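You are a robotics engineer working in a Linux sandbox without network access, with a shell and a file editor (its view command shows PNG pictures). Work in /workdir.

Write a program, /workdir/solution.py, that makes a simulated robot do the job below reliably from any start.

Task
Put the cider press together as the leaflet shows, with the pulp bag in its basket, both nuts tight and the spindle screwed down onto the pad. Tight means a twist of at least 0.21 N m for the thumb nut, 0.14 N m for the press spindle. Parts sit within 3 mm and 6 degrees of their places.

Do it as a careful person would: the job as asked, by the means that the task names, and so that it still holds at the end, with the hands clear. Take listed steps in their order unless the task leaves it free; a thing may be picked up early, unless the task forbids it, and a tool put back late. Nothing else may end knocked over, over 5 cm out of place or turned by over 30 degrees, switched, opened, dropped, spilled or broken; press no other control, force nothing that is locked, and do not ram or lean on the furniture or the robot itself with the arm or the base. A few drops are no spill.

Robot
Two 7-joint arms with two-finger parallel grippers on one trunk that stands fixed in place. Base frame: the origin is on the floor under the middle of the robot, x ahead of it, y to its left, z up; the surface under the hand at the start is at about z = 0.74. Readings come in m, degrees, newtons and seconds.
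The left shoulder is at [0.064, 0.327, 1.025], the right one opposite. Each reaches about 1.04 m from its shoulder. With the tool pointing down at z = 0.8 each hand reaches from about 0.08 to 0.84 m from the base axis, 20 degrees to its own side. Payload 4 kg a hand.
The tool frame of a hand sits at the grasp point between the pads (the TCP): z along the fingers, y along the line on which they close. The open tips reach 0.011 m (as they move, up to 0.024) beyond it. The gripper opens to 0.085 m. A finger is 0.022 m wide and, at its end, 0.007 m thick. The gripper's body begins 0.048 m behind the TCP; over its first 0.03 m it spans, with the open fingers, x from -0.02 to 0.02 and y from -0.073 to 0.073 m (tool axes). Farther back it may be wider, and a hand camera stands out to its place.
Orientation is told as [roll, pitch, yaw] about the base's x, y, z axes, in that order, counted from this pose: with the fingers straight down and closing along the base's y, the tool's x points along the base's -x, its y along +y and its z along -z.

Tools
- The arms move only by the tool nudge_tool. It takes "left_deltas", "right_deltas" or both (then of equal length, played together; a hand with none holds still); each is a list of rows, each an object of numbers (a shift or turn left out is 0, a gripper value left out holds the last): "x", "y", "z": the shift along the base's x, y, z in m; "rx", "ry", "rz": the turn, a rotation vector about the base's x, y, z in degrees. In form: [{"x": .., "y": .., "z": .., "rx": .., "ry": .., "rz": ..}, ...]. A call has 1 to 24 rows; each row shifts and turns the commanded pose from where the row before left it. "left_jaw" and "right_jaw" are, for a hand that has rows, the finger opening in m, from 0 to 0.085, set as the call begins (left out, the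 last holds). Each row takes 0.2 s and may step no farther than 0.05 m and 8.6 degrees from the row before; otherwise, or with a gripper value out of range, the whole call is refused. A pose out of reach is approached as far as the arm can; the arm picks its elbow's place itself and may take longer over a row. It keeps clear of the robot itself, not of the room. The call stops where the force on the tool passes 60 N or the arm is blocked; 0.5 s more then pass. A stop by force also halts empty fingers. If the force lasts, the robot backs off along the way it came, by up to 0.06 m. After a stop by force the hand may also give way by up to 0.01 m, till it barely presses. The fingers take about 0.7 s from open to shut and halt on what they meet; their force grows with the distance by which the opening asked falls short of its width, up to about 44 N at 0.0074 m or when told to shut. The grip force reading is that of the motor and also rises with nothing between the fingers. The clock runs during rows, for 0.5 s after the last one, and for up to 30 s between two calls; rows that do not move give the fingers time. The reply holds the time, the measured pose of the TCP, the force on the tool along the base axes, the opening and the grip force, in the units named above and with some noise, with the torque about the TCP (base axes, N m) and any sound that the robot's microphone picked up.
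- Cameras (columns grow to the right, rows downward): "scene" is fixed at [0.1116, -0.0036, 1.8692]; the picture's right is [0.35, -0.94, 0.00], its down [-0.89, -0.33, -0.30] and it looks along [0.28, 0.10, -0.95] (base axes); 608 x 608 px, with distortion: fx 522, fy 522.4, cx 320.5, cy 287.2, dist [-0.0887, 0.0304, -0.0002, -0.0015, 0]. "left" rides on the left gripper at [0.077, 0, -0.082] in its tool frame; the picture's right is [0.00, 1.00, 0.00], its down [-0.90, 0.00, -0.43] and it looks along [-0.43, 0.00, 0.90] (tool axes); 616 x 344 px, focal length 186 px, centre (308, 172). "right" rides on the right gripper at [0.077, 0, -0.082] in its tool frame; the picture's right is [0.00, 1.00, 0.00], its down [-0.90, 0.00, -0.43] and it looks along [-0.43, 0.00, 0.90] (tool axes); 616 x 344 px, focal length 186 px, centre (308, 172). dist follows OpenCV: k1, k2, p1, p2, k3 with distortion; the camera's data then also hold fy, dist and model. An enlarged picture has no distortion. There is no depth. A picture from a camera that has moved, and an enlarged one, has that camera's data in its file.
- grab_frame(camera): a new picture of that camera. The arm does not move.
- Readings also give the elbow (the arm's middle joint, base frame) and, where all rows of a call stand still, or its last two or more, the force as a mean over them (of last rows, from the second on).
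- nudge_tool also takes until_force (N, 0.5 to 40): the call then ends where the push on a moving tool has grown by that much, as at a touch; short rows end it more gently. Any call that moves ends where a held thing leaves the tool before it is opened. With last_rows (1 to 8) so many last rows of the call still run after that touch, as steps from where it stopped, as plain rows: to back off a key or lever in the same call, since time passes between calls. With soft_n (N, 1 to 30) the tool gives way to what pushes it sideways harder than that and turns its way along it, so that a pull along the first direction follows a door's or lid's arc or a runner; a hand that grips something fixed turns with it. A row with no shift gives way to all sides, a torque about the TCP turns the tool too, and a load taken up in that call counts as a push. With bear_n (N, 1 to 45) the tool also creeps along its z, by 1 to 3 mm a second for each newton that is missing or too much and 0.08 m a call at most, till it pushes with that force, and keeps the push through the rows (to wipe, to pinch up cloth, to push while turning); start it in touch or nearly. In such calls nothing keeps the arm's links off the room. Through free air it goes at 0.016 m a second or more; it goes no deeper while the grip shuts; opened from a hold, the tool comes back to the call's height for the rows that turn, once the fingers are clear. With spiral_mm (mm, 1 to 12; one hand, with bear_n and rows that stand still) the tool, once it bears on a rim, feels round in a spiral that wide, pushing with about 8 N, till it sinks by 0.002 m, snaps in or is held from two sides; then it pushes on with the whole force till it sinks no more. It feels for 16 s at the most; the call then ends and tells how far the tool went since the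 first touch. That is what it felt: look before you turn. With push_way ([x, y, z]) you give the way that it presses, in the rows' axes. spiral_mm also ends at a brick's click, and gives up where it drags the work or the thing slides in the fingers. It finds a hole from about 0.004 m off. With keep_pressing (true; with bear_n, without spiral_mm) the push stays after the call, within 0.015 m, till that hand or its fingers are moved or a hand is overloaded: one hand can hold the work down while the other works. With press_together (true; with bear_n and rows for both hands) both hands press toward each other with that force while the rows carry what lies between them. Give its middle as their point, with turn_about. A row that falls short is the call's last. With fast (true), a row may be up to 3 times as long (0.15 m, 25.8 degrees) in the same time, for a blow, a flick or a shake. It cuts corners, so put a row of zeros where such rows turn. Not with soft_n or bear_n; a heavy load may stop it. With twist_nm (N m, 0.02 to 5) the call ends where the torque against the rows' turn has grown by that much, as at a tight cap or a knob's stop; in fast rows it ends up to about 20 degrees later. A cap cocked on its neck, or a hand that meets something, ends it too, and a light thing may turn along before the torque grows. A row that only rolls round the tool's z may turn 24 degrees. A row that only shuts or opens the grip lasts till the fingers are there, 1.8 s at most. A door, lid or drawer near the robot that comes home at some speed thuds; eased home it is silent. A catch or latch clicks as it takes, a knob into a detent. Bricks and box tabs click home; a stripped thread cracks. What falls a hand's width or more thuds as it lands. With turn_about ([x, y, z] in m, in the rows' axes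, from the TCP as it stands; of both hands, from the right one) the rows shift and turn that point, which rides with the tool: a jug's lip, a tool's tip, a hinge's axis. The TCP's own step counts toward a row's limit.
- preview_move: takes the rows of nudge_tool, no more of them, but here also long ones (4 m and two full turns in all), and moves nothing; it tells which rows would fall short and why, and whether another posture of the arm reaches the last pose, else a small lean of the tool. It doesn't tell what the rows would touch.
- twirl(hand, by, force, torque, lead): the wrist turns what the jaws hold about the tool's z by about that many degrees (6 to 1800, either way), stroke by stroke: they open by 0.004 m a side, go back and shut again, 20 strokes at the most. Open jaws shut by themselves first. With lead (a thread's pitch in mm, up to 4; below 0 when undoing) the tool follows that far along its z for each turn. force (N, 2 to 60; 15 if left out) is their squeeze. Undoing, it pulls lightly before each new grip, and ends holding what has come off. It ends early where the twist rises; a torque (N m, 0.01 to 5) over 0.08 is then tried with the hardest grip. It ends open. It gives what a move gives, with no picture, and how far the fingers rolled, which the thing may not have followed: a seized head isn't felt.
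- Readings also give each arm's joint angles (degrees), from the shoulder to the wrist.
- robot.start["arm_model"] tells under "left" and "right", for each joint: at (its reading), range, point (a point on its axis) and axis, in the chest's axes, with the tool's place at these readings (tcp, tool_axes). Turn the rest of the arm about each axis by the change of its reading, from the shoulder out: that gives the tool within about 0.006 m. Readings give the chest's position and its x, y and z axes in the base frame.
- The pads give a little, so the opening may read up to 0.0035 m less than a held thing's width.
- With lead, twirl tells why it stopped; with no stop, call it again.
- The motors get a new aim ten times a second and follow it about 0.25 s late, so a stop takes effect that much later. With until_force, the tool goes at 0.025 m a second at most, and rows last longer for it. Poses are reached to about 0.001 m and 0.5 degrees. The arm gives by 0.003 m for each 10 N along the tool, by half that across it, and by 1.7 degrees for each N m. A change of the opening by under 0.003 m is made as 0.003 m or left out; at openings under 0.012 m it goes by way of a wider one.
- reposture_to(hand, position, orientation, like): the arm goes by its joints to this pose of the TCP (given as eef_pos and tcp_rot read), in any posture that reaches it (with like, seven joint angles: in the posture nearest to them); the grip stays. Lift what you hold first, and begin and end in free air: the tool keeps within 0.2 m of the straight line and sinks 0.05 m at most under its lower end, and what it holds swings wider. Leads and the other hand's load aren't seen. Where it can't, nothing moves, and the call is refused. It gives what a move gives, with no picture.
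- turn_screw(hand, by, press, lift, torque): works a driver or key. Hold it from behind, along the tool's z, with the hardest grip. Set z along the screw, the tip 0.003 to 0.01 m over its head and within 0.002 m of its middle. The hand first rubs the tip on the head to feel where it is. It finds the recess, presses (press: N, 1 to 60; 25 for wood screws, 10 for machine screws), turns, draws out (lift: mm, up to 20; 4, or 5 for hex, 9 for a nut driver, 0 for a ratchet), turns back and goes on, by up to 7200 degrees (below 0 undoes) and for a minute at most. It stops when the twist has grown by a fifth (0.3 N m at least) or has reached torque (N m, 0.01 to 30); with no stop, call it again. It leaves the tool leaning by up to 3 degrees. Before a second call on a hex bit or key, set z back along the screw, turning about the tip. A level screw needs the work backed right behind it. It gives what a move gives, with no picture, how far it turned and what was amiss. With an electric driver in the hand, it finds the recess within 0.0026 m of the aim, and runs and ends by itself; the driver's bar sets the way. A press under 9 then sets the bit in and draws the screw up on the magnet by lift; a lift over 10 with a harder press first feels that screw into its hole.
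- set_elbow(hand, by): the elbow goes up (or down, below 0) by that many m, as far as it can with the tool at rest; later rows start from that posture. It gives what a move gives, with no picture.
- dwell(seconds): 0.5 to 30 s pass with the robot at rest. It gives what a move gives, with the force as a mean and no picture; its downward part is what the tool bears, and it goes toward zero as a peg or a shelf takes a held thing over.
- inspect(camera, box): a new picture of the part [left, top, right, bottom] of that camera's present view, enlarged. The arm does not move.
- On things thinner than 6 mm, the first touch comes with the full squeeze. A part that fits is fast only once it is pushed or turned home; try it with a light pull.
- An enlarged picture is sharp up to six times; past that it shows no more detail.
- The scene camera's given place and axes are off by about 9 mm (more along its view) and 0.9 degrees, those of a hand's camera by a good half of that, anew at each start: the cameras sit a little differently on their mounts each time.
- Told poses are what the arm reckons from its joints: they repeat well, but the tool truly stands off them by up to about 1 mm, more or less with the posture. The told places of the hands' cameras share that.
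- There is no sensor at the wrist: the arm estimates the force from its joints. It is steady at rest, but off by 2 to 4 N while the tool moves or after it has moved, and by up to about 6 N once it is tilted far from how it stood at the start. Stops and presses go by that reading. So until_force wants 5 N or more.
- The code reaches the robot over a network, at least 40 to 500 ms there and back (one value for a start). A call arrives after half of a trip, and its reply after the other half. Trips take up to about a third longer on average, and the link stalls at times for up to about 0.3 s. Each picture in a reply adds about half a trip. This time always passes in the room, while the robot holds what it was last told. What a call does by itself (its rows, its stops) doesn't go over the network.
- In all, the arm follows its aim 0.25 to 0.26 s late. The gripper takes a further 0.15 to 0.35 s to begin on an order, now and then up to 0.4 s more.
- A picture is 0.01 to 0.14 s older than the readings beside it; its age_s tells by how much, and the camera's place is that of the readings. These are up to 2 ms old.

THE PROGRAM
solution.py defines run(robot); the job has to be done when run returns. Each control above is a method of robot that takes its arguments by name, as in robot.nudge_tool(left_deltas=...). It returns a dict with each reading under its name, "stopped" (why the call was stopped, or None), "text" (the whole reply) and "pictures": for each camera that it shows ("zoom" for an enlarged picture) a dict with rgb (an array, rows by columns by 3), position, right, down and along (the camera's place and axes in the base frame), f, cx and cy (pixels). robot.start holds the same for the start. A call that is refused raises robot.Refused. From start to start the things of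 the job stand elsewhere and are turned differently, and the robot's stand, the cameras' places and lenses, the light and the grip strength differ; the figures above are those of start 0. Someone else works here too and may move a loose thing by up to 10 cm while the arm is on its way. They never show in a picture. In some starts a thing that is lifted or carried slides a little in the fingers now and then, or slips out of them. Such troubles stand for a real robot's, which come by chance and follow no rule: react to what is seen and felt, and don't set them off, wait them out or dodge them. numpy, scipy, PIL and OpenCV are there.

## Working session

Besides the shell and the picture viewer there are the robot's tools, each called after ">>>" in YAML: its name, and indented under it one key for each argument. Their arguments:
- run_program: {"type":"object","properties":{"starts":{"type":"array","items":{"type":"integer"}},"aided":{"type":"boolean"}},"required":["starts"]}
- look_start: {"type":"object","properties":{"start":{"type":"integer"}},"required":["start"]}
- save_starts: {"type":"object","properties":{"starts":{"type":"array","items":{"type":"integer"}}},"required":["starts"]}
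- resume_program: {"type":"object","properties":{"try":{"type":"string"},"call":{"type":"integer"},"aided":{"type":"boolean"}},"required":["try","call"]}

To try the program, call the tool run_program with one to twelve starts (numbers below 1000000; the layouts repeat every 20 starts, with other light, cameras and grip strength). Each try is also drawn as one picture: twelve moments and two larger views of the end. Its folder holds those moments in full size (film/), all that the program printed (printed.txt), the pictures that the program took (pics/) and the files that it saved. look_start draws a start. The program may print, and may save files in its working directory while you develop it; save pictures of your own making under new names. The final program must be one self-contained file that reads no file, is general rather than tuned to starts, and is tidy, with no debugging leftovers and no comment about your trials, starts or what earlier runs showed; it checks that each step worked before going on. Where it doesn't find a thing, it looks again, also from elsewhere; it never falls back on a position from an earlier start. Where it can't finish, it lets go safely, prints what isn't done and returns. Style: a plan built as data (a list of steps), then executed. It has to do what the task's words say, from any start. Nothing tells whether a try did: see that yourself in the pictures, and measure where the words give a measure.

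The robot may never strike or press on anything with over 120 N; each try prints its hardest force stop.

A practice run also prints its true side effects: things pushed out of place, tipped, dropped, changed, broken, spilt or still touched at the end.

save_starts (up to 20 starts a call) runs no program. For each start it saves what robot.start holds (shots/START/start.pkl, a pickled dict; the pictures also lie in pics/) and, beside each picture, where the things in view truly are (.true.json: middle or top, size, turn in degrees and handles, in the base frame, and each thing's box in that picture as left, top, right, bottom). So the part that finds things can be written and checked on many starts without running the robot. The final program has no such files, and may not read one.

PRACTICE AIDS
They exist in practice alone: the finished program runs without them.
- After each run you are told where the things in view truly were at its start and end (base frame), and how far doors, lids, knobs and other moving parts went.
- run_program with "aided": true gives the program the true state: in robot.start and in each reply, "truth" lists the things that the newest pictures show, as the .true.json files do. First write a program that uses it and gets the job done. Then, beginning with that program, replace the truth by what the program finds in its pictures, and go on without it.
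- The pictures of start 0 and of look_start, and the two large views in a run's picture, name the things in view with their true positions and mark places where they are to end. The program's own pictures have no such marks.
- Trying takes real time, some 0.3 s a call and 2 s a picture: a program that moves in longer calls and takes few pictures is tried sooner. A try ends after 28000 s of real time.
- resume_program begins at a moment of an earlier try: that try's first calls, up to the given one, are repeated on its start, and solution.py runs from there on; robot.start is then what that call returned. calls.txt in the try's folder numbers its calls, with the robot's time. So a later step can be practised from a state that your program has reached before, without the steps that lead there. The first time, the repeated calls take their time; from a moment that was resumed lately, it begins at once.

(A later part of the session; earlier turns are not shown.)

```bash
cd /workdir && cat src/e_arm.py
```

```text
# ---------------------------------------------------------------- arms

FIRM_TWIST = 0.3                        # N m, well above what the task calls tight


class Setback(Exception):
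    """A step did not go as it should; it may be tried again."""


class Missing(Setback):
    """A thing has to be looked for again."""
    complaint = "is not where it should be"

    def __init__(self, thing):
        super().__init__(f"the {thing.kind.name} {self.complaint}")
        self.thing = thing


class Dropped(Missing):
    complaint = "slipped out of the fingers"


class Awkward(Missing):
    complaint = "cannot be taken as it lies"


def tool_pose(position, yaw, pitch=0.0):
    """The tool pointing down, its fingers swung away from its camera by pitch, then turned by yaw."""
    return frame(position, turn([0, -pitch, 0]) @ TOOL_DOWN, yaw)


def drawn_back(tool):
    """Where a hand goes after letting go, before it rises: one that leans far must back away."""
    return shifted(tool, -0.04 * unit(tool[:3, 2] * [1, 1, 0.3])) if lean_of(tool) > 30 else tool


def swung(tool, axis, yaws):
    """A tool pose turned by these angles about the vertical through another pose."""
    return [frame(axis[:3, 3], yaw=yaw) @ frame(-axis[:3, 3]) @ tool for yaw in yaws]


def spin_of(start, goal):
    """The turn about the vertical from one pose to another."""
    change = Rotation.from_matrix(goal[:3, :3] @ start[:3, :3].T).as_quat()
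    return wrap(2 * math.degrees(math.atan2(change[2], change[3])))


def between(start, goal, laps=0, step=0.04, angle=8.0):
    """Poses from start to goal on a straight line, with so many extra turns about the vertical."""
    spin = spin_of(start, goal) + 360 * laps
    swing = rotvec(turn([0, 0, -spin]) @ goal[:3, :3] @ start[:3, :3].T)
    shift = goal[:3, 3] - start[:3, 3]
    count = max(1, math.ceil(np.linalg.norm(shift) / step), math.ceil(math.hypot(spin, *swing) / angle))
    return [frame(start[:3, 3] + shift * s, turn(swing * s) @ start[:3, :3], spin * s)
            for s in np.arange(1, count + 1) / count]


class Linkage:
    """The joints of one arm."""

    def __init__(self, model, chest):
        self.zero, self.limits = np.array(model["at"]), np.array(model["range"]) + [2, -2]
        self.limits[3, 0] = 12          # with a straight elbow the arm follows a path badly
        self.limits[4] = -130, 130      # beyond this the wrist has flipped over
        self.easy = self.limits + np.outer((5, 5, 5, 2, 60, 3, 20), (1, -1))
        self.easy[5, 0] = -30           # bent back farther, the wrist tends to flip on its way out
        self.points = apply(chest, model["point"])
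        self.axes = unit(np.array(model["axis"]) @ chest[:3, :3].T)
        self.tool = chest @ frame(model["tcp"], Rotation.from_matrix(np.array(model["tool_axes"]).T).as_matrix())
        self.wrist = apply(inverse(self.tool), self.points[5])
        bent = [self.forward(np.r_[self.zero[:3], elbow, self.zero[4:]])[1] for elbow in self.easy[3, ::-1]]
        self.span = [np.linalg.norm(points[5] - points[1]) for points in bent]

    def spans(self, pose):
        """Whether the wrist of a tool pose is neither too near the shoulder nor too far from it."""
        return self.span[0] < np.linalg.norm(apply(pose, self.wrist) - self.points[1]) < self.span[1]

    def forward(self, joints):
        """Tool pose, and the joints' points and axes."""
        chain, points, axes = np.eye(4), [], []
        for point, axis, spin in zip(self.points, self.axes, turn(self.axes * (joints - self.zero)[:, None])):
            points.append(apply(chain, point))
            axes.append(chain[:3, :3] @ axis)
            chain = chain @ frame(point - spin @ point, spin)
        return chain @ self.tool, np.array(points), np.array(axes)

    def solve(self, goal, joints, swivel=None, rounds=12):
        """Joints near the given ones that reach the goal, or None; swivel sets the third joint."""
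        joints = np.array(joints, float)
        for _ in range(rounds):
            pose, points, axes = self.forward(joints)
            error = np.r_[goal[:3, 3] - pose[:3, 3], 0.3 * np.radians(rotvec(goal[:3, :3] @ pose[:3, :3].T))]
            jacobian = np.r_[np.cross(axes, pose[:3, 3] - points).T, 0.3 * axes.T]
            if swivel is not None:
                error = np.r_[error, 0.1 * math.radians(swivel - joints[2])]
                jacobian = np.r_[jacobian, 0.1 * np.eye(7)[2:3]]
            if np.linalg.norm(error) < 1e-3:
                return joints
            change = jacobian.T @ np.linalg.solve(jacobian @ jacobian.T + 1e-4 * np.eye(len(error)), error)
            joints += np.degrees(change * min(1.0, 0.5 / np.abs(change).max()))
        return None

    def follows(self, path, joints, limits, room):
        """Whether the arm can go along a path within these limits, its forearm clear of the room."""
        for pose in path:
            joints = self.solve(pose, joints)
            if joints is None or (joints < limits[:, 0]).any() or (joints > limits[:, 1]).any():
                return False
            points = self.forward(joints)[1]
            if room.gap(room.vast, np.eye(4), np.linspace(points[3], points[5], 6)) < 0.06:
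                return False
        return True


class Arm:
    """One arm with its hand and camera."""

    def __init__(self, robot, side, scene):
        self.robot, self.side, self.scene = robot, side, scene
        self.sign = 1 if side == "left" else -1
        start = robot.start
        chest = frame(start["chest position"], np.array(start["chest axes"]).T)
        self.linkage = Linkage(start["arm_model"][side], chest)
        self.shoulder = self.linkage.points[1]
        self.home = tool_pose([0.42, 0.45 * self.sign, 1.08], 90 * self.sign)
        self.home_joints = self.linkage.solve(self.home, [-35, 12, -25, 88, 5, 80, 100], -25, 60)
        self.mount, self.calibrated = np.eye(4), False
        self.offset = start[side + "_eef_pos"] - View(start["pictures"][side], self.mount, 0.085).tool[:3, 3]
        self.held, self.hold, self.grip, self.held_width = None, None, None, 0.0
        self.note(start)
        self.aim = self.pose

    def note(self, reply):
        """Take in the readings of a reply."""
        def reading(name):
            return np.array(reply[f"{self.side}_{name}"])
        rotation = Rotation.from_euler("xyz", reading("tcp_rot"), degrees=True).as_matrix() @ TOOL_DOWN
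        self.pose = frame(reading("eef_pos") - self.offset, rotation)
        self.joints, self.opening = reading("joint angles"), float(reading("gripper_width"))
        self.reply = reply
        if self.held:
            self.held.pose = self.pose @ self.hold
            if self.opening < self.held_width - 0.004:
                lost, self.held = self.held, None
                lost.held = False
                self.aim = self.pose
                raise Dropped(lost)

    def error(self, goal):
        """The shift (m) and the turn (degrees) that are missing to a pose."""
        return goal[:3, 3] - self.pose[:3, 3], rotvec(goal[:3, :3] @ self.pose[:3, :3].T)

    def play(self, path, opening=None, **options):
        """Run along these poses; False if the arm was stopped or fell short."""
        if opening is not None and not self.held:
            options[self.side + "_jaw"] = float(opening)
        for first in range(0, len(path), 24):
            rows = []
            for pose in path[first:first + 24]:
                step = np.r_[pose[:3, 3] - self.aim[:3, 3], rotvec(pose[:3, :3] @ self.aim[:3, :3].T)]
                rows.append(dict(zip(("x", "y", "z", "rx", "ry", "rz"), step.tolist())))
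                self.aim = pose
            self.note(self.robot.nudge_tool(**{self.side + "_deltas": rows}, **options))
            shift, spin = self.error(self.aim)
            if self.reply["stopped"] or np.linalg.norm(shift) > 0.012 or np.linalg.norm(spin) > 4:
                self.aim = self.pose
                return False
        return True

    def glide(self, goal, opening=None, step=0.02):
        """Go straight to a pose through free air."""
        if not self.play(between(self.aim, goal, step=step), opening):
            raise Setback(f"the {self.side} arm was held up")

    def settle(self, goal):
        """Take out what is left of the error to a pose."""
        for count in range(4):
            shift, spin = self.error(goal)
            slack = 1 + count / 3
            if np.linalg.norm(shift * [1, 1, 0.4]) < 0.0004 * slack and np.linalg.norm(spin) < 0.35 * slack:
                return
            self.glide(frame(self.aim[:3, 3] + 0.8 * shift, turn(0.8 * spin) @ self.aim[:3, :3]))

    def feel(self, goal, force=8, step=0.004, **options):
        """Go straight toward a pose until something is touched; True if something was."""
        return not self.play(between(self.aim, goal, step=step), until_force=force, **options)

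    def jaws(self, opening):
        """Open or shut the fingers while the hand stays."""
        self.play([self.aim], opening)

    def twirl(self, thread):
        """Turn what stands between the fingers down its thread, two turns at the most; True if it resists."""
        self.note(self.robot.twirl(hand=self.side, by=720, force=15, torque=thread.torque, lead=thread.pitch))
        self.aim = self.pose
        return bool(self.reply["stopped"])

    def twist(self, angle):
        """Turn the hand slowly, by this angle at the most; True if it meets a firm twist."""
        self.play([self.aim @ frame(yaw=yaw) for yaw in range(2, angle + 1, 2)], twist_nm=FIRM_TWIST)
        return "torque grew" in (self.reply["stopped"] or "")

    def wrench(self):
        """Turn what stands between the fingers a little with the hardest grip; True if it resists."""
        self.jaws(0.0)
        return self.twist(48)

    def crank(self):
        """Go down beside a spindle's bar and push it round with open fingers; True if it resists."""
        top = self.aim
        for yaw in (0, -75):
            self.glide(top @ frame(yaw=yaw), 0.052)
            if not self.feel(raised(self.aim, -0.016)):
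                resisted = self.twist(192)
                self.glide(self.aim @ frame(yaw=-10))
                return resisted
            self.glide(at_height(self.aim, top[2, 3]))
        return False

    def dots(self, opening):
        """Points on the hand and on what it holds."""
        load = [apply(self.hold, self.held.kind.dots)] if self.held else []
        return np.concatenate([*hand_dots(round(opening, 3)), *load])

    def route(self, goal, opening=0.0):
        """A path to a pose over all that is in the way, or None; what the hand holds is kept low."""
        start, room = self.aim, self.scene.room()
        dots = self.dots(self.opening if self.held else max(self.opening, opening))
        ends = np.array([start[2, 3], goal[2, 3]])
        wrist = self.joints[6] + self.wrist_turn(start, goal)
        for laps in (n for n in (0, 1, -1) if abs(wrist - 360 * self.sign * n) < 200):
            across = [start, *between(start, goal, laps, 0.03)]
            least = maximum_filter1d([room.least_height(pose, dots) for pose in across], 3)
            least[[0, -1]] = np.maximum(least[[0, -1]], ends)
            slopes = 0.035 * np.abs(np.arange(len(across)) - np.arange(len(across))[:, None])
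            floors = [ends.min(), np.linspace(*ends, len(across)), ends.max() + 0.05, ends.max() + 0.12]
            for floor in floors if self.held else floors[1:] + floors[:1]:
                heights = (np.maximum(least, floor) - slopes).max(1)
                over = [at_height(pose, z) for pose, z in zip(across, heights)]
                path = (between(start, over[0], step=0.025) * bool(heights[0] > ends[0]) + over[1:]
                        + between(over[-1], goal, step=0.025) * bool(heights[-1] > ends[1]))
                if self.linkage.follows(path, self.joints, self.linkage.limits, room):
                    return path
        return None

    def wrist_turn(self, start, goal):
        """About how far the last joint turns on the short way from one pose to another."""
        return self.sign * (wrap(self.bearing(goal) - self.bearing(start)) - spin_of(start, goal))

    def wrist_at(self, pose):
        """About where the last joint stands at a pose."""
        return wrap(self.home_joints[6] + self.wrist_turn(self.home, pose))

    def reaches(self, path):
        """Whether the arm can follow these poses in its usual posture, with room to spare."""
        if not all(map(self.linkage.spans, path)):
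            return False
        laps = round(((self.home_joints[6] - self.wrist_at(path[0])) * self.sign - spin_of(self.home, path[0])) / 360)
        joints = self.home_joints
        for pose in between(self.home, path[0], laps, 0.15, 30):
            joints = self.linkage.solve(pose, joints)
            if joints is None:
                return False
        return self.linkage.follows(path, joints, self.linkage.easy, self.scene.room())

    def bearing(self, pose):
        """The direction from the shoulder to a pose."""
        return math.degrees(math.atan2(*(pose[:3, 3] - self.shoulder)[1::-1]))

    def travel(self, goal, opening=None):
        """Go to a pose, clear of the things on the table."""
        path = self.route(goal, opening or 0.0)
        if path is None:
            self.go_home()
            path = self.route(goal, opening or 0.0)
        if path is None:
            raise Setback(f"the {self.side} arm finds no way")
        if not self.play(path, opening):
            raise Setback(f"the {self.side} arm was held up")

    def rise(self, least=0.0):
        """Lift the hand straight up, clear of what is round it."""
        self.play(between(self.aim, self.above(raised(self.aim, least)), step=0.015))
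        if np.linalg.norm(self.error(self.aim)[0]) > 0.0013:
            self.aim = self.pose

    def above(self, pose, opening=None):
        """A pose, raised till the hand is well clear there."""
        dots = self.dots(self.opening if opening is None else opening)
        return at_height(pose, max(pose[2, 3], self.scene.room().least_height(pose, dots)))

    def go_home(self):
        """Go aside, and into the usual posture."""
        lifted = at_height(self.aim, max(self.aim[2, 3], self.home[2, 3]))
        self.play(self.route(self.home) or between(self.aim, lifted, step=0.025))
        count = math.ceil((np.abs(self.joints - self.home_joints).max() - 12) / 50)
        for joints in np.linspace(self.joints, self.home_joints, count + 1)[1:]:
            pose = self.linkage.forward(joints)[0]
            position = at_height(pose, max(pose[2, 3], self.home[2, 3]))[:3, 3] + self.offset
            angles = Rotation.from_matrix(pose[:3, :3] @ TOOL_DOWN).as_euler("xyz", degrees=True)
            self.note(self.robot.reposture_to(hand=self.side, position=position.tolist(), orientation=angles.tolist(),
                                              like=joints.tolist()))
            self.aim = self.pose

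    def window_on(self, points):
        """The part of the camera's view that holds these points."""
        local = apply(inverse(self.pose @ MOUNT @ self.mount), points)
        pixels = (local[:, :2] / local[:, 2:].clip(0.01) * FOCAL + FULL_VIEW / 2).clip(0, FULL_VIEW)
        half = FULL_VIEW / 2 * ((np.ptp(pixels, axis=0) + 20) / FULL_VIEW).max().clip(1 / 5, 1)
        middle = ((pixels.min(0) + pixels.max(0)) / 2).clip(half, FULL_VIEW - half)
        return [*(middle - half), *(middle + half)]

    def picture(self, window=(0, 0, *FULL_VIEW)):
        """A picture of a part of the camera's view."""
        reply = self.robot.inspect(camera=self.side, box=[round(edge) for edge in window])
        load = [(self.held.kind.shape, self.hold)] if self.held else []
        return View(reply["pictures"]["zoom"], self.mount, self.opening, load)

    def look_at(self, shape, pose):
        """A close picture of a shape, with room for it to be a little off."""
        corners = apply(pose, shape.corners())
        return self.picture(self.window_on(np.concatenate([corners + shift for shift in (0.005, -0.005)])))

    def face(self, point, distance, yaw, pitches=(0, 12, 24, -12, -24, 36, -36)):
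        """Bring the camera to look at a point; False if it cannot get there."""
        for pitch in pitches:
            pose = tool_pose([0, 0, 0], yaw, pitch)
            pose = shifted(pose, point - apply(pose @ MOUNT, turn([12, 0, 0]) @ UP * distance))
            if self.above(pose, 0.085)[2, 3] <= pose[2, 3] + 0.002 and self.route(pose, 0.085):
                self.travel(pose, 0.085)
                return True
        return False
```

```bash
cd /workdir && sed -n 1,330p src/f_work.py
```

```text
# ---------------------------------------------------------------- the work

@dataclasses.dataclass
class Thread:
    """How a part is screwed home."""
    pitch: float                        # mm
    length: float                       # how far above its seat the part begins to be screwed
    depth: float                        # how far the turning fingers reach down past the part's top
    torque: float                       # N m, at which the running down ends
    bar: bool = False                   # whether it has a bar to be tightened by
    stroke: float = 270                 # how far it is turned before it is first let go


@dataclasses.dataclass(eq=False)
class Place:
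    """Where and how a thing is set down."""
    kind: Kind
    on: Kind                            # None for the table
    seat: np.ndarray                    # the thing's pose in the frame of what it goes on
    lead: float = 0.0                   # how far above the point of letting go the two first meet
    slack: float = 0.0035               # how much too high it may be let go
    lean: float = 17                    # how far the hand may lean there
    any_turn: bool = False
    search: bool = False                # whether the way in may be felt for in a spiral
    aims: tuple = ((0, 0),) * 3         # how far beside the place seen each try aims (tool axes)
    mark: Shape = None                  # what shows the place best, in the frame of the seat
    stands: tuple = ((0.013, 0.011, -0.006), (0, 0, 0))     # from where the hand looks at it (tool axes)
    thread: Thread = None

    def viewpoints(self, tool):
        """The poses from which the hand looks at the place before it goes down to a tool pose."""
        return [raised(tool, self.lead + 0.015) @ frame(offset) for offset in self.stands]

    def entries(self, seat):
        """The poses in which a thing may be let go, for a seat in the base frame."""
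        turns = [frame(yaw=yaw) for yaw in range(0, 360, 15)] if self.any_turn else self.kind.turns()
        return [raised(seat, self.thread.length if self.thread else 0.0) @ spin for spin in turns]


@dataclasses.dataclass
class Grasp:
    """An arm, its grip and tool pose for taking a thing, and the place to which that lets it go."""
    arm: Arm
    grip: Grip
    tool: np.ndarray
    place: Place


INVENTORY = [(BASE, 1), (LEAFLET, 1), (RACK, 1), (BEAM, 1), (RING, 1), (HOOP, 1), (PLATE, 1), (BAG, 1), (APPLE, 5),
             (NUT, 2), (PAD, 1), (SPINDLE, 1)]
YAWS = (0, 30, -30, 60, -60, 90, -90, 120, -120, 150, -150, 180)
RACK_HOLE = Place(SPINDLE, RACK, frame([0, 0.072, 0.006]), lead=0.021, slack=0.012, lean=60, any_turn=True, search=True,
                  mark=Shape([], box((-9, 9), (-9, 9), (19, 20)), rectangle((-6.6, 6.6), (-6.6, 6.6), 21)),
                  stands=((0, 0.035, 0), (0, -0.03, 0)))


def on_table(kind, pose, any_turn=False):
    """A place where a thing is set down for the time being."""
    return Place(kind, None, pose, slack=0.012, lean=60, any_turn=any_turn)


def bite(tool, depth):
    """Where the middle of the tips goes from a point (tool axes), for their lowest corner to be so far below it."""
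    sine, cosine = abs(tool[2, 0]), -tool[2, 2]
    along = (depth - 0.011 * sine) / cosine
    if along > 0.002 or sine < 0.5:
        return along * UP
    return np.array([math.copysign(0.011 - (depth - 0.002 * cosine) / sine, tool[2, 0]), 0, 0.002])


def unlikeness(a, b):
    """The difference of two poses, a degree counting as much as a millimetre."""
    return np.linalg.norm(rotvec(a[:3, :3] @ b[:3, :3].T)) + 1000 * apart(a, b)


def most_like(poses, pose):
    """That of the poses which is turned most nearly like a given one."""
    return min(poses, key=lambda other: np.linalg.norm(other[:3, :3] - pose[:3, :3]))


class Job:
    """The two arms at work on the press."""

    def __init__(self, robot):
        self.robot, self.scene = robot, Scene()
        self.arms = [Arm(robot, side, self.scene) for side in ("left", "right")]
        self.scans = itertools.cycle([(0.48, 90), (0.38, 120), (0.54, 60)])
        self.views, self.outline, self.failed_grasps = [], None, []

    def support(self, place):
        """The thing that a place is on, or None for the table."""
        return self.scene.of(place.on)[0] if place.on else None

    def seat(self, place):
        """The pose of a place in the base frame."""
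        return self.support(place).pose @ place.seat if place.on else place.seat

    def nearest_arms(self, thing):
        """The arms that may go to a thing, the nearer one first."""
        arms = [arm for arm in self.arms if arm.sign * thing.pose[1, 3] > -0.25]
        return sorted(arms, key=lambda arm: -arm.sign * thing.pose[1, 3])

    def make_room(self, arm):
        """Send the other arm aside."""
        for other in self.arms:
            if other is not arm and apart(other.aim, other.home) > 0.01:
                other.go_home()

    # ------------------------------------------------------------ looking

    def scan(self, arm, x, yaw):
        """Pictures of this arm's half of the table."""
        self.make_room(arm)
        views = []
        for y, pitch in ((0.49, -3), (0.27, -12), (0.04, -12)):
            pose = tool_pose([0, 0, 0], arm.sign * yaw, pitch)
            pose = shifted(pose, [x, arm.sign * y, 1.14] - apply(pose @ MOUNT, [0, 0, 0]))
            if arm.route(pose, 0.085):
                arm.travel(pose, 0.085)
                views.append(arm.picture((90, 0, 526, 244)))
        return views

    def calibrate(self, arm, views):
        """Find how the camera sits on the hand, from the finger pads and from views round the base."""
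        arm.mount[:], pads = np.eye(4), []
        for opening, window in ((0.085, (160, 160, 456, 325)), (0.06, (180, 165, 436, 308))):
            arm.jaws(opening)
            pads.append(arm.picture(window))
        mount_by_pads(pads)
        base = self.scene.search(BASE, views)
        if base is None:
            raise Setback("the press base is not to be seen")
        middle, round_views = apply(base, [0, 0, 0.05]), []
        for yaw in (30, 130, 215, 300):
            if arm.face(middle, 0.33, arm.bearing(base) + arm.sign * yaw):
                round_views.append(arm.picture(arm.window_on(apply(base, BASE.shape.corners() * [0.9, 0.9, 0.6]))))
        if len(round_views) < 2:
            raise Setback(f"the {arm.side} camera cannot get round the press base")
        base = mount_by_turns(round_views, [refine(BASE, base, [view], (), 12)[0] for view in round_views])
        if fit(BASE.shape, base, round_views + views[-1:], (3, 3, 1, 0, 0, 1), pad_views=pads,
               widths=(4, 3, 3, 2, 2, 1.5, 1.2, 1.2, 1.2))[1] < 0.45:
            raise Setback(f"the {arm.side} camera's views do not agree")
        arm.calibrated = True

    def survey(self):
        """Calibrate the cameras and find all that is on the table; each time from another viewpoint."""
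        scene, viewpoint = self.scene, next(self.scans)
        scene.things.clear()
        self.clear_hands()
        for arm in self.arms:
            views = self.scan(arm, *viewpoint)
            if not arm.calibrated:
                self.calibrate(arm, views)
            self.views += views
        for kind, count in INVENTORY:
            while len(scene.of(kind)) < count and scene.add(kind, self.views):
                pass
            if len(scene.of(kind)) < count and kind is not APPLE:
                raise Setback(f"no {kind.name} is to be seen")
        self.outline = cv2.convexHull(np.float32([t.pose[:2, 3] for t in scene.things if t.kind is not APPLE]))
        scene.surveyed = True

    def look_round(self, arm, thing, distance, radius):
        """Pictures of a thing and what is round it, from two sides."""
        self.make_room(arm)
        middle, views = middle_of(thing.kind, thing.pose), []
        middle[2] = middle[2] if thing.on else min(middle[2], TABLE + 0.05)
        square = middle + np.array([(-1, -1, 0), (-1, 1, 0), (1, -1, 0), (1, 1, 0)]) * radius
        for yaw in (120, 230, 180, 60, 300):
            if len(views) < 2 and arm.face(middle, distance, arm.bearing(thing.pose) + arm.sign * yaw):
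                views.append(arm.picture(arm.window_on(square)))
        return views

    def locate(self, thing, views):
        """Find a thing in these views, near where it was."""
        scene = self.scene
        root, *others = scene.supports(thing)
        pose = scene.search(root.kind, views, Grid.about(root.pose, 0.27), [root, *scene.carried_by(root)],
                            root.pose, root.disturbed)
        if pose is None:
            raise Missing(root)
        scene.move(root, pose)
        for other in others:
            self.relocate(other, views, 3)

    def relocate(self, thing, views, span):
        """Correct the pose of a thing that cannot be far off."""
        yaws = range(0, 180, 10) if thing.place and thing.kind is SPINDLE else (0,)
        pose, share = max((refine(thing.kind, thing.pose @ frame(yaw=yaw), views, self.scene.solids(thing), span)
                           for yaw in yaws), key=lambda found: found[1])
        if share < thing.kind.sure - 0.1 * (thing.kind is BAG):     # the basket hides most of the bag
            raise Missing(thing)
        self.scene.move(thing, pose)

    def check_hold(self, arm, view):
        """See how the thing sits in the fingers: it may have slid down, tilted or rolled."""
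        kind, pose, best = arm.held.kind, view.tool @ arm.hold, 0.0
        axes = frame(apply(view.tool, UP * (reach_of_tips(arm.opening) - arm.grip.depth / 2000)), yaw=yaw_of(view.tool))
        shifts, tilts, rolls = (starts if kind.play[k] > 1 else (0,) for k, starts in
                                ((0, (0, -2, 2)), (4, (0, -4, 4)), (5, range(-24, 25, 8))))
        for slide, shift, tilt, roll in itertools.product((0, 3, 6, 9, 12), shifts, tilts, rolls):
            start = nudged(pose, axes, np.array([shift, 0, -slide, 0, tilt, 0])) @ frame(yaw=roll)
            found, share = fit(kind.shape, start, [view], kind.play, axes)
            change = inverse(axes) @ found @ inverse(pose) @ axes
            cost = np.abs(np.r_[1000 * change[:3, 3], rotvec(change[:3, :3])]) @ [0.015, 0, 0.004, 0.015, 0.025, 0.003]
            if share * (1 - cost) > best:
                arm.hold, best = inverse(view.tool) @ found, share * (1 - cost)

    # ------------------------------------------------------------ choosing

    def landings(self, arm, thing, place, hold, opening):
        """Tool poses that bring a thing to its place, best first."""
        room = self.scene.room(thing)
        tools = [entry @ inverse(hold) for entry in place.entries(self.seat(place))]
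        tools = [t for t in tools if t[2, 2] < 0 and lean_of(t) <= place.lean]
        tools = [t for t in tools if abs(t[2, 1]) < min(abs(other[2, 1]) for other in tools) + 0.1]
        wrist = -arm.sign * place.thread.stroke / 2 if place.thread else 20
        for tool in sorted(tools, key=lambda t: abs(arm.wrist_at(t) - wrist)):
            turns = swung(tool, tool @ hold, np.linspace(0, -place.thread.stroke, 7)) if place.thread else [tool]
            path = [*place.viewpoints(tool), *turns, drawn_back(turns[-1]), raised(drawn_back(turns[-1]), 0.05)]
            if min(room.gap(room.near, pose, hand_dots(opening)[1]) for pose in path) > 0.004 and arm.reaches(path):
                yield tool

    def landing(self, arm, place):
        """The best tool pose that brings what the arm holds to a place, or None."""
        tools = itertools.islice(self.landings(arm, arm.held, place, arm.hold, arm.grip.opening / 1000), 4)
        return min(tools, key=lambda tool: not arm.route(arm.above(raised(tool, place.lead + 0.015))), default=None)

    def approaches(self, arm, thing, near):
        """Grips and tool poses for taking a thing, best first, each with a key that its turned likes share."""
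        kind, options = thing.kind, []
        turns, grips = kind.turns() if level(thing.pose) else [np.eye(4)], kind.rest_at(thing.pose).grips
        floor = floor_under(kind, thing.pose)
        for (rank, grip), spin, flip in itertools.product(enumerate(grips), turns, (0, 180)):
            point = apply(thing.pose @ spin, np.array(grip.point) / 1000)
            across = (thing.pose @ spin)[:3, :3] @ grip.across
            depth = min(grip.depth / 1000, point[2] - floor - 0.0015)
            for order, pitch in enumerate(grip.pitches):
                tool = tool_pose(point, math.degrees(math.atan2(-across[0], across[1])) + flip, pitch)
                tool = tool @ frame(bite(tool, depth) - UP * reach_of_tips(grip.width / 1000))
                failures = sum(unlikeness(tool, other) < 20 for other in self.failed_grasps)
                cost = 60 * ((order + 1) // 2) + 10 * rank + abs(arm.wrist_at(tool) - 20) + 150 * failures
                cost -= 15000 * point[2] * upright(thing.pose)
                if near is not None or failures < 2:
                    options.append((cost if near is None else unlikeness(tool, near), grip, tool, (rank, flip, pitch)))
        return [option[1:] for option in sorted(options, key=lambda option: option[0])]

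    def grasp_for(self, arm, thing, place, near=None):
        """The best way for this arm to take a thing and bring it to a place, or None; if given, near a tool pose."""
        room, lands = self.scene.room(thing, thing.on), {}
        for grip, tool, key in self.approaches(arm, thing, near):
            opening = grip.opening / 1000
            ends, rest = hand_dots(opening)
            if room.gap(room.tight, tool, ends) < 0.0005 or room.gap(room.near, tool, rest) < 0.004:
                continue
            if key not in lands:
                lands[key] = any(True for _ in self.landings(arm, thing, place, inverse(tool) @ thing.pose, opening))
            if lands[key] and arm.reaches([raised(tool, 0.06), tool]):
                return Grasp(arm, grip, tool, place)
        return None

    def direct_grasp(self, thing, place):
        """A grasp that brings a thing to its place, or that stands it up; None if there is none."""
        arms = self.nearest_arms(thing)
        ways = [(arm, place) for arm in arms] + [(arms[0], stage) for stage in self.stand_ups(thing, arms[0])]
        return next(filter(None, (self.grasp_for(arm, thing, stage) for arm, stage in ways)), None)

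    def choose(self, thing, place):
        """A direct grasp, or else one that moves the thing to where there is a direct one."""
        arm = self.nearest_arms(thing)[0]
        staged = (self.grasp_for(arm, thing, stage) for stage in self.stages(thing, place, arm))
        grasp = self.direct_grasp(thing, place) or next(filter(None, staged), None)
        if grasp is None:
            raise Awkward(thing)
        return grasp

    def spots(self, thing, rest, arm, yaws=YAWS):
        """Poses of a rest in the roomiest parts of the table, turned by these yaws."""
        room = self.scene.room(thing)
        free = cv2.distanceTransform(np.uint8(room.tight < TABLE + 0.002), cv2.DIST_L2, 3) * room.grid.cell
        points = room.grid.points(0)[::10, ::10].reshape(-1, 3)
        points = points[[cv2.pointPolygonTest(self.outline, tuple(p[:2]), False) > 0 for p in points]]
        rest = shifted(rest.pose, UP * TABLE - middle_of(thing.kind, rest.pose) * [1, 1, 0])
        radius = np.linalg.norm(apply(rest, thing.kind.dots)[:, :2], axis=1).max()
        points = points[room.grid.read(free, points) > radius + 0.02]
        for _ in range(6):
            if not len(points):
                return
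            stretch = np.abs(np.linalg.norm(points[:, :2] - arm.shoulder[:2], axis=1) - 0.42)
            way = np.abs(points[:, 1] - thing.pose[1, 3])
            point = points[np.argmax(room.grid.read(free, points).clip(0, 0.13) - 0.3 * stretch - 0.05 * way)]
            points = points[np.linalg.norm(points - point, axis=1) > 0.1]
            yield from (frame(point, yaw=yaw) @ rest for yaw in yaws)

    def stand_ups(self, thing, arm):
        """Places where a thing can be stood up, or laid on its side if it is upside down."""
        kind = thing.kind
        if upright(thing.pose) and not thing.held:
            return []
        if kind is SPINDLE:
            return [RACK_HOLE]
        if thing.pose[2, 2] < -0.9:
            return [on_table(kind, pose) for pose in self.spots(thing, kind.upsets[0], arm)]
        return [on_table(kind, pose, True) for pose in self.spots(thing, kind.rests[0], arm, (0,))]

    def stages(self, thing, place, arm):
        """Places on the table from which a thing could be taken better."""
        yaws = YAWS if thing.kind.period == 180 or not level(thing.pose) else (0,)
        for pose in self.spots(thing, thing.kind.rest_at(thing.pose), arm, yaws):
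            thing.held = True
            better = self.direct_grasp(Thing(thing.kind, pose), place)
            thing.held = False
            if better:
                yield on_table(thing.kind, pose)

    # ------------------------------------------------------------ handling

    def take(self, thing, place):
        """Pick a thing up; gives the grasp, which tells where it goes."""
        grasp = self.choose(thing, place)
        for _ in range(4):
            arm, opening, before = grasp.arm, grasp.grip.opening / 1000, thing.pose
            self.failed_grasps.append(grasp.tool)
            self.make_room(arm)
            if thing.on or upright(thing.pose) and not thing.disturbed:
                arm.travel(arm.above(raised(grasp.tool, grasp.grip.depth / 1000 + 0.04), opening), opening)
                self.locate(thing, [arm.picture()])
            else:
                self.locate(thing, self.look_round(arm, thing, 0.22, 0.03 + thing.kind.shape.high.max() * 0.6))
            if apart(before, thing.pose) < 0.012:
```

```bash
cd /workdir && sed -n 330,600p src/f_work.py; cat src/g_plan.py src/z_main.py
```

```text
            if apart(before, thing.pose) < 0.012:
                grasp = self.grasp_for(arm, thing, grasp.place, grasp.tool)
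                if grasp:
                    self.close_on(thing, grasp)
                    return grasp
            grasp = self.choose(thing, place)
        raise Setback(f"the {thing.kind.name} does not keep still")

    def close_on(self, thing, grasp):
        """Go down to a thing, grip it and lift it."""
        arm, grip, tool = grasp.arm, grasp.grip, grasp.tool
        mouth = raised(tool, grip.depth / 1000 + 0.008)
        if apart(arm.aim, tool) > 0.015 or np.linalg.norm(arm.error(tool)[1]) > 6:
            arm.travel(arm.above(mouth, grip.opening / 1000), grip.opening / 1000)
        arm.glide(at_height(tool, arm.aim[2, 3]), grip.opening / 1000)
        touched = arm.feel(mouth, step=0.005) or arm.feel(tool)
        if touched and arm.pose[2, 3] - tool[2, 3] > 0.0025:
            arm.rise(0.02)
            raise Setback(f"the fingers met something on their way to the {thing.kind.name}")
        arm.settle(raised(tool, 0.001 * touched))
        arm.jaws(0.0)
        if abs(arm.opening + 0.001 - grip.width / 1000) > 0.004:
            arm.jaws(grip.opening / 1000)
            arm.rise(0.02)
            raise Missing(thing)
        hold = inverse(arm.pose) @ thing.pose
        hold[1, 3] -= apply(inverse(arm.pose) @ tool, [0, 0, 0])[1]
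        arm.held, arm.hold, arm.grip, arm.held_width = thing, hold, grip, arm.opening
        thing.beds = ((thing.on, thing.pose),)
        thing.held, thing.disturbed, thing.on, thing.arm = True, True, None, arm
        self.failed_grasps.clear()
        arm.rise(0.03)

    def line_up(self, arm, place, tool):
        """Hold the thing over its place and look at both; gives the corrected pose for the tool."""
        thing, supports = arm.held, self.scene.supports(self.support(place))
        sights = [(t.kind.shape, t.pose) for t in supports] + [(place.mark, self.seat(place))] * bool(place.mark)
        pictures = []
        for viewpoint in place.viewpoints(tool):
            arm.travel(arm.above(viewpoint))
            pictures.append([arm.look_at(*sight) for sight in [(thing.kind.shape, thing.pose), *sights]])
        (first, second), *views = zip(*pictures)
        self.check_hold(arm, second.shared_with(first))
        for support, its_views in zip(supports, views):
            self.relocate(support, its_views, 5)
        seat = self.seat(place)
        if place.mark:
            seen = sweep(place.mark, seat, views[-1], (3, 3, 0, 0, 0, 0))
            seen, share = fit(place.mark, seen, views[-1], (2, 2, 0, 0, 0, 0 if place.any_turn else 1))
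            seat = seen if share > 0.4 else seat
        return most_like([entry @ inverse(arm.hold) for entry in place.entries(seat)], tool)

    def lower(self, arm, place, tool, search):
        """Bring the held thing down to where it is let go; True if it got there."""
        arm.glide(at_height(tool, arm.aim[2, 3]))
        mouth = raised(tool, place.lead + 0.005)
        if not arm.feel(mouth, step=0.005):
            arm.settle(mouth)
            arm.feel(raised(arm.aim, -place.lead - 0.011), force=10, step=0.0025)
        if search and 0.001 < arm.pose[2, 3] - tool[2, 3] < place.lead + 0.003:
            arm.play([arm.aim] * 2, bear_n=10, spiral_mm=3, push_way=[0, 0, -1])
            arm.aim = arm.pose
        return -0.008 < arm.pose[2, 3] - tool[2, 3] < place.slack

    def catch_thread(self, arm, place):
        """Turn the held thing under a light push; True if it then holds against a pull."""
        thing = arm.held
        top = thing.kind.shape.high * UP
        axis, tops = frame(apply(thing.pose, top)), [apply(thing.pose, top)]
        for _ in range(3):
            arm.play(swung(arm.aim, axis, np.linspace(0, -place.thread.stroke / 3, 13)[1:]), bear_n=5)
            arm.aim = at_height(arm.aim, arm.pose[2, 3])
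            tops.append(apply(thing.pose, top))
        caught = frame(np.r_[np.mean(tops, 0)[:2], thing.pose[2, 3]], yaw=yaw_of(thing.pose))
        arm.glide(raised(arm.aim, 0.002))
        if not arm.feel(raised(arm.aim, place.lead + 0.006), force=7, step=0.001):
            return False
        thing.pose = caught
        return True

    def let_go(self, arm, on=None):
        """Open the fingers and take the hand off a thing."""
        thing, arm.held = arm.held, None
        thing.held, thing.on = False, on
        if not level(thing.pose):
            thing.pose = lying(thing.kind, thing.pose)
        arm.jaws(arm.grip.opening / 1000)
        if apart(arm.aim, drawn_back(arm.aim)):
            arm.glide(drawn_back(arm.aim), step=0.01)
        arm.rise(arm.grip.depth / 1000 + 0.035)

    def put(self, arm, place):
        """Set the held thing down at a place."""
        thing, tool = arm.held, self.landing(arm, place)
        if tool is None:
            raise Setback(f"the {thing.kind.name} cannot be brought to its place like this")
        thing.beds += ((self.support(place), tool @ arm.hold),) * bool(place.on)
        for attempt, (x, y) in enumerate(place.aims):
            tool = self.line_up(arm, place, tool)
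            if self.lower(arm, place, tool @ frame([x, y, 0]), place.search and attempt > 0):
                if not place.thread or self.catch_thread(arm, place):
                    return self.let_go(arm, self.support(place))
            arm.rise(0.01)
        raise Setback(f"the {thing.kind.name} does not go into its place")

    def fetch(self, thing, place):
        """Get a thing into a hand in such a way that it can go to its place; gives that arm."""
        for arm in self.arms:
            if arm.held is thing:
                return arm
        for _ in range(5):
            grasp = self.take(thing, place)
            if grasp.place is place:
                return grasp.arm
            self.put(grasp.arm, grasp.place)
            grasp.arm.go_home()
        raise Setback(f"the {thing.kind.name} cannot be taken the right way")

    def sits(self, thing, place, views):
        """Whether these views show a thing where it belongs."""
        blockers = self.scene.solids(thing)
        seat = most_like(place.entries(self.seat(place)), thing.pose)
        thing.pose, share = refine(thing.kind, seat, views, blockers, 4)
        askew, its_share = tipped(thing.kind, thing.pose, views, blockers)
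        if share < 0.35 and its_share < 0.28:
            raise Missing(thing)
        if its_share > share and (lean_of(askew) > 3 or askew[2, 3] - seat[2, 3] > 0.003):
            thing.pose = askew
            return False
        return apart(thing.pose, seat) < 0.003

    def touch_top(self, arm, thing, yaw):
        """Feel with shut fingers how high a thing stands."""
        tool = tool_pose(apply(thing.pose, thing.kind.shape.high * UP) + UP * reach_of_tips(0), yaw)
        arm.travel(arm.above(raised(tool, 0.012), 0.0), 0.0)
        if not arm.feel(raised(tool, -0.012), force=6, step=0.002):
            raise Missing(thing)
        thing.pose = raised(thing.pose, arm.pose[2, 3] - tool[2, 3])
        arm.glide(raised(arm.aim, 0.008))

    # ------------------------------------------------------------ the steps

    def fit_part(self, place):
        """Bring a part to its place, or onto the start of its thread, unless it has fallen into place."""
        loose = [t for t in self.scene.of(place.kind) if t.place is None]
        thing = min(loose, key=lambda t: (t.arm is None, apart(t.pose, self.seat(place))))
        there = thing.on is self.support(place)
        if not (there and (place.thread or self.sits(thing, place, self.look_round(thing.arm, thing, 0.22, 0.08)))):
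            arm = self.fetch(thing, place)
            self.put(arm, place)
            if not (place.thread or self.sits(thing, place, [arm.look_at(thing.kind.shape, thing.pose)])):
                raise Setback(f"the {thing.kind.name} does not sit right")
        thing.place = place

    def tighten(self, place):
        """Run a part down its thread, till it is felt to be down and has twice resisted the twist."""
        if not any(t.place is place for t in self.scene.things):
            self.fit_part(place)
        thing, thread = next(t for t in self.scene.things if t.place is place), place.thread
        arm, grip, resisted = thing.arm, thing.kind.grip, False
        yaw = arm.bearing(thing.pose) + 260
        self.make_room(arm)
        for _ in range(12):
            self.touch_top(arm, thing, yaw)
            height = thing.pose[2, 3] - self.seat(place)[2, 3]
            top = apply(thing.pose, thing.kind.shape.high * UP)
            tool = tool_pose(top + UP * (reach_of_tips(grip.width / 1000) - thread.depth), yaw)
            arm.jaws(grip.opening / 1000)
            if height < -0.0025 or arm.feel(tool):
                raise Missing(thing)
            arm.settle(tool)
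            down, again = height < 0.002, resisted
            if down and thread.bar:
                resisted = arm.crank()
            elif down and again:
                resisted = arm.wrench()
            else:
                resisted = arm.twirl(thread)
                thing.pose = raised(thing.pose, arm.pose[2, 3] - tool[2, 3])
            arm.jaws(max(arm.opening, grip.opening / 1000))
            arm.glide(at_height(arm.aim, tool[2, 3] + thread.depth + 0.012))
            if down and again and resisted:
                return arm.rise(0.02)
        raise Setback(f"the {thing.kind.name} does not get tight")

    def clear_hands(self):
        """Send both arms aside."""
        for arm in self.arms:
            arm.go_home()

    # ------------------------------------------------------------ setbacks

    def seek(self, thing):
        """Look for a thing that is not where it was: on what it stood on, round about, then all over the table."""
        scene = self.scene
        root, *others = scene.supports(thing)
        arms = [arm for arm in self.arms if arm.held] or self.nearest_arms(root)
        but, fallen = [root, *scene.carried_by(root)], root.disturbed
        views = self.look_round(arms[0], root, 0.36, 0.22)
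        pose = scene.search(root.kind, views, Grid.about(root.pose, 0.3), but, root.pose if others else None, fallen)
        if pose is None:
            viewpoint = next(self.scans)
            views = [view for arm in arms[::-1] for view in self.scan(arm, *viewpoint)]
            pose = scene.search(root.kind, views, but=but, fallen=fallen)
        if pose is None:
            root.disturbed = bool(root.kind.grip)
            raise Missing(root)
        scene.move(root, pose)
        for other in others:
            try:
                self.relocate(other, self.look_round(arms[0], other, 0.22, 0.08), 8)
            except Missing:
                if other.place and not other.place.thread:
                    raise
                other.on, other.place, other.disturbed = None, None, True
                return self.seek(other)

    def park(self, arm):
        """Set down what the arm holds, so that it can be taken anew."""
        thing = arm.held
        spots = [on_table(thing.kind, pose) for rest in thing.kind.upsets for pose in self.spots(thing, rest, arm)]
        for place in spots + self.stand_ups(thing, arm):
            if self.landing(arm, place) is not None:
                return self.put(arm, place)

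    def recover(self, setback):
        """Get back to a state from which a step can be tried again."""
        if isinstance(setback, Dropped):
            thing = setback.thing
            beds = [bed for bed in thing.beds if apart(bed[1], thing.pose) < 0.025]
            thing.on, thing.pose = beds[0] if beds else (None, thing.pose)
            thing.arm.jaws(thing.arm.grip.opening / 1000)
        for arm in self.arms:
            arm.aim = arm.pose
            arm.rise()
        if isinstance(setback, Missing):
            return self.seek(setback.thing)
        for arm in self.arms:
            if arm.held:
                self.park(arm)

    def perform(self, step):
        """Do a step, trying again after setbacks."""
        setback, patience = None, 5.0
        while patience > 0:
            try:
                if setback:
                    self.recover(setback)
                return step.action(self, *step.details)
            except (Setback, self.robot.Refused) as new:
                setback = new
                patience -= 0.4 if isinstance(setback, Dropped) else 1
                print(f"{step.text}: {setback}")
        raise setback

    def give_up(self):
        """Put down what the hands hold and take them away."""
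        for arm in self.arms:
            with contextlib.suppress(Setback, self.robot.Refused):
                if arm.held:
                    self.recover(None)
            with contextlib.suppress(Setback, self.robot.Refused):
                if arm.held:
                    arm.feel(at_height(arm.aim, TABLE))
                    self.let_go(arm)
            with contextlib.suppress(Setback, self.robot.Refused):
                arm.go_home()

# ---------------------------------------------------------------- the plan

@dataclasses.dataclass
class Step:
    """One line of the plan: a method of Job and what it is given."""
    text: str
    action: callable
    details: tuple = ()


def fitting(text, kind, on, seat, **options):
    """The step that sets a part down at its place."""
    return Step(text, Job.fit_part, (Place(kind, on, seat, **options),))


def screwing(name, kind, on, seat, **options):
    """The two steps that screw a part home."""
    details = (Place(kind, on, seat, lean=9, any_turn=True, **options),)
    return Step(f"start {name} on its thread", Job.fit_part, details), Step(f"tighten {name}", Job.tighten, details)


ROUND_ABOUT = ((0, 0), (0.0015, 0), (-0.0015, 0), (0, 0.0013), (0, -0.0013))
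POCKETS = [frame(yaw=22.5 + 45 * k) @ frame([0.054, 0, 0.004], yaw=90) for k in range(8)]
ON_STUD = dict(lead=0.003, slack=0.005, search=True, mark=studs_shape([0], 0, 10),
               stands=((-0.02, 0.012, 0), (-0.014, -0.004, 0)),
               thread=Thread(pitch=1.25, length=0.0075, depth=0.0105, torque=0.4))
PLAN = [
    Step("find the parts", Job.survey),
    fitting("set the pocket ring round the boss", RING, BASE, frame([0, 0, 0.036]), lead=0.006, search=True),
    *[fitting(f"stand stave {number} in its pocket", STAVE, RING, pocket, lead=0.02, slack=0.006, aims=ROUND_ABOUT)
      for number, pocket in enumerate(POCKETS, 1)],
    fitting("set the top hoop on the staves", HOOP, RING, frame([0, 0, 0.078]), lead=0.018, slack=0.009),
    fitting("put the pulp bag in the basket", BAG, BASE, frame([0, 0, 0.042]), lead=0.09, slack=0.005),
    fitting("lay the pressing plate on the bag", PLATE, BASE, frame([0, 0, 0.108]), lead=0.03),
    fitting("set the pressure pad on the plate", PAD, PLATE, frame([0, 0, 0.024]), lead=0.007, aims=ROUND_ABOUT),
    fitting("lay the cross beam over the studs", BEAM, BASE, frame([0, 0, 0.156]), lead=0.025, search=True,
            mark=studs_shape([-POST, POST], 2, 26), stands=((0.025, 0.045, 0), (0.015, -0.045, 0))),
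    *screwing("the first thumb nut", NUT, BEAM, frame([POST / 1000, 0, 0.016]), **ON_STUD),
    *screwing("the second thumb nut", NUT, BEAM, frame([-POST / 1000, 0, 0.016]), **ON_STUD),
    *screwing("the spindle", SPINDLE, BEAM, frame([0, 0, -0.0078]), lead=0.006, aims=ROUND_ABOUT,
              thread=Thread(pitch=4, length=0.0178, depth=0.0048, torque=0.2, bar=True)),
    Step("take the hands away", Job.clear_hands),
]

def run(robot):
    """Carry out the plan; where a step cannot be done, let go safely and tell what is left."""
    job = Job(robot)
    for done, step in enumerate(PLAN):
        try:
            job.perform(step)
        except Exception as reason:
            print(f"Stopped: {reason}. Not done: " + "; ".join(step.text for step in PLAN[done:]))
            return job.give_up()
    print("The press is put together.")
```

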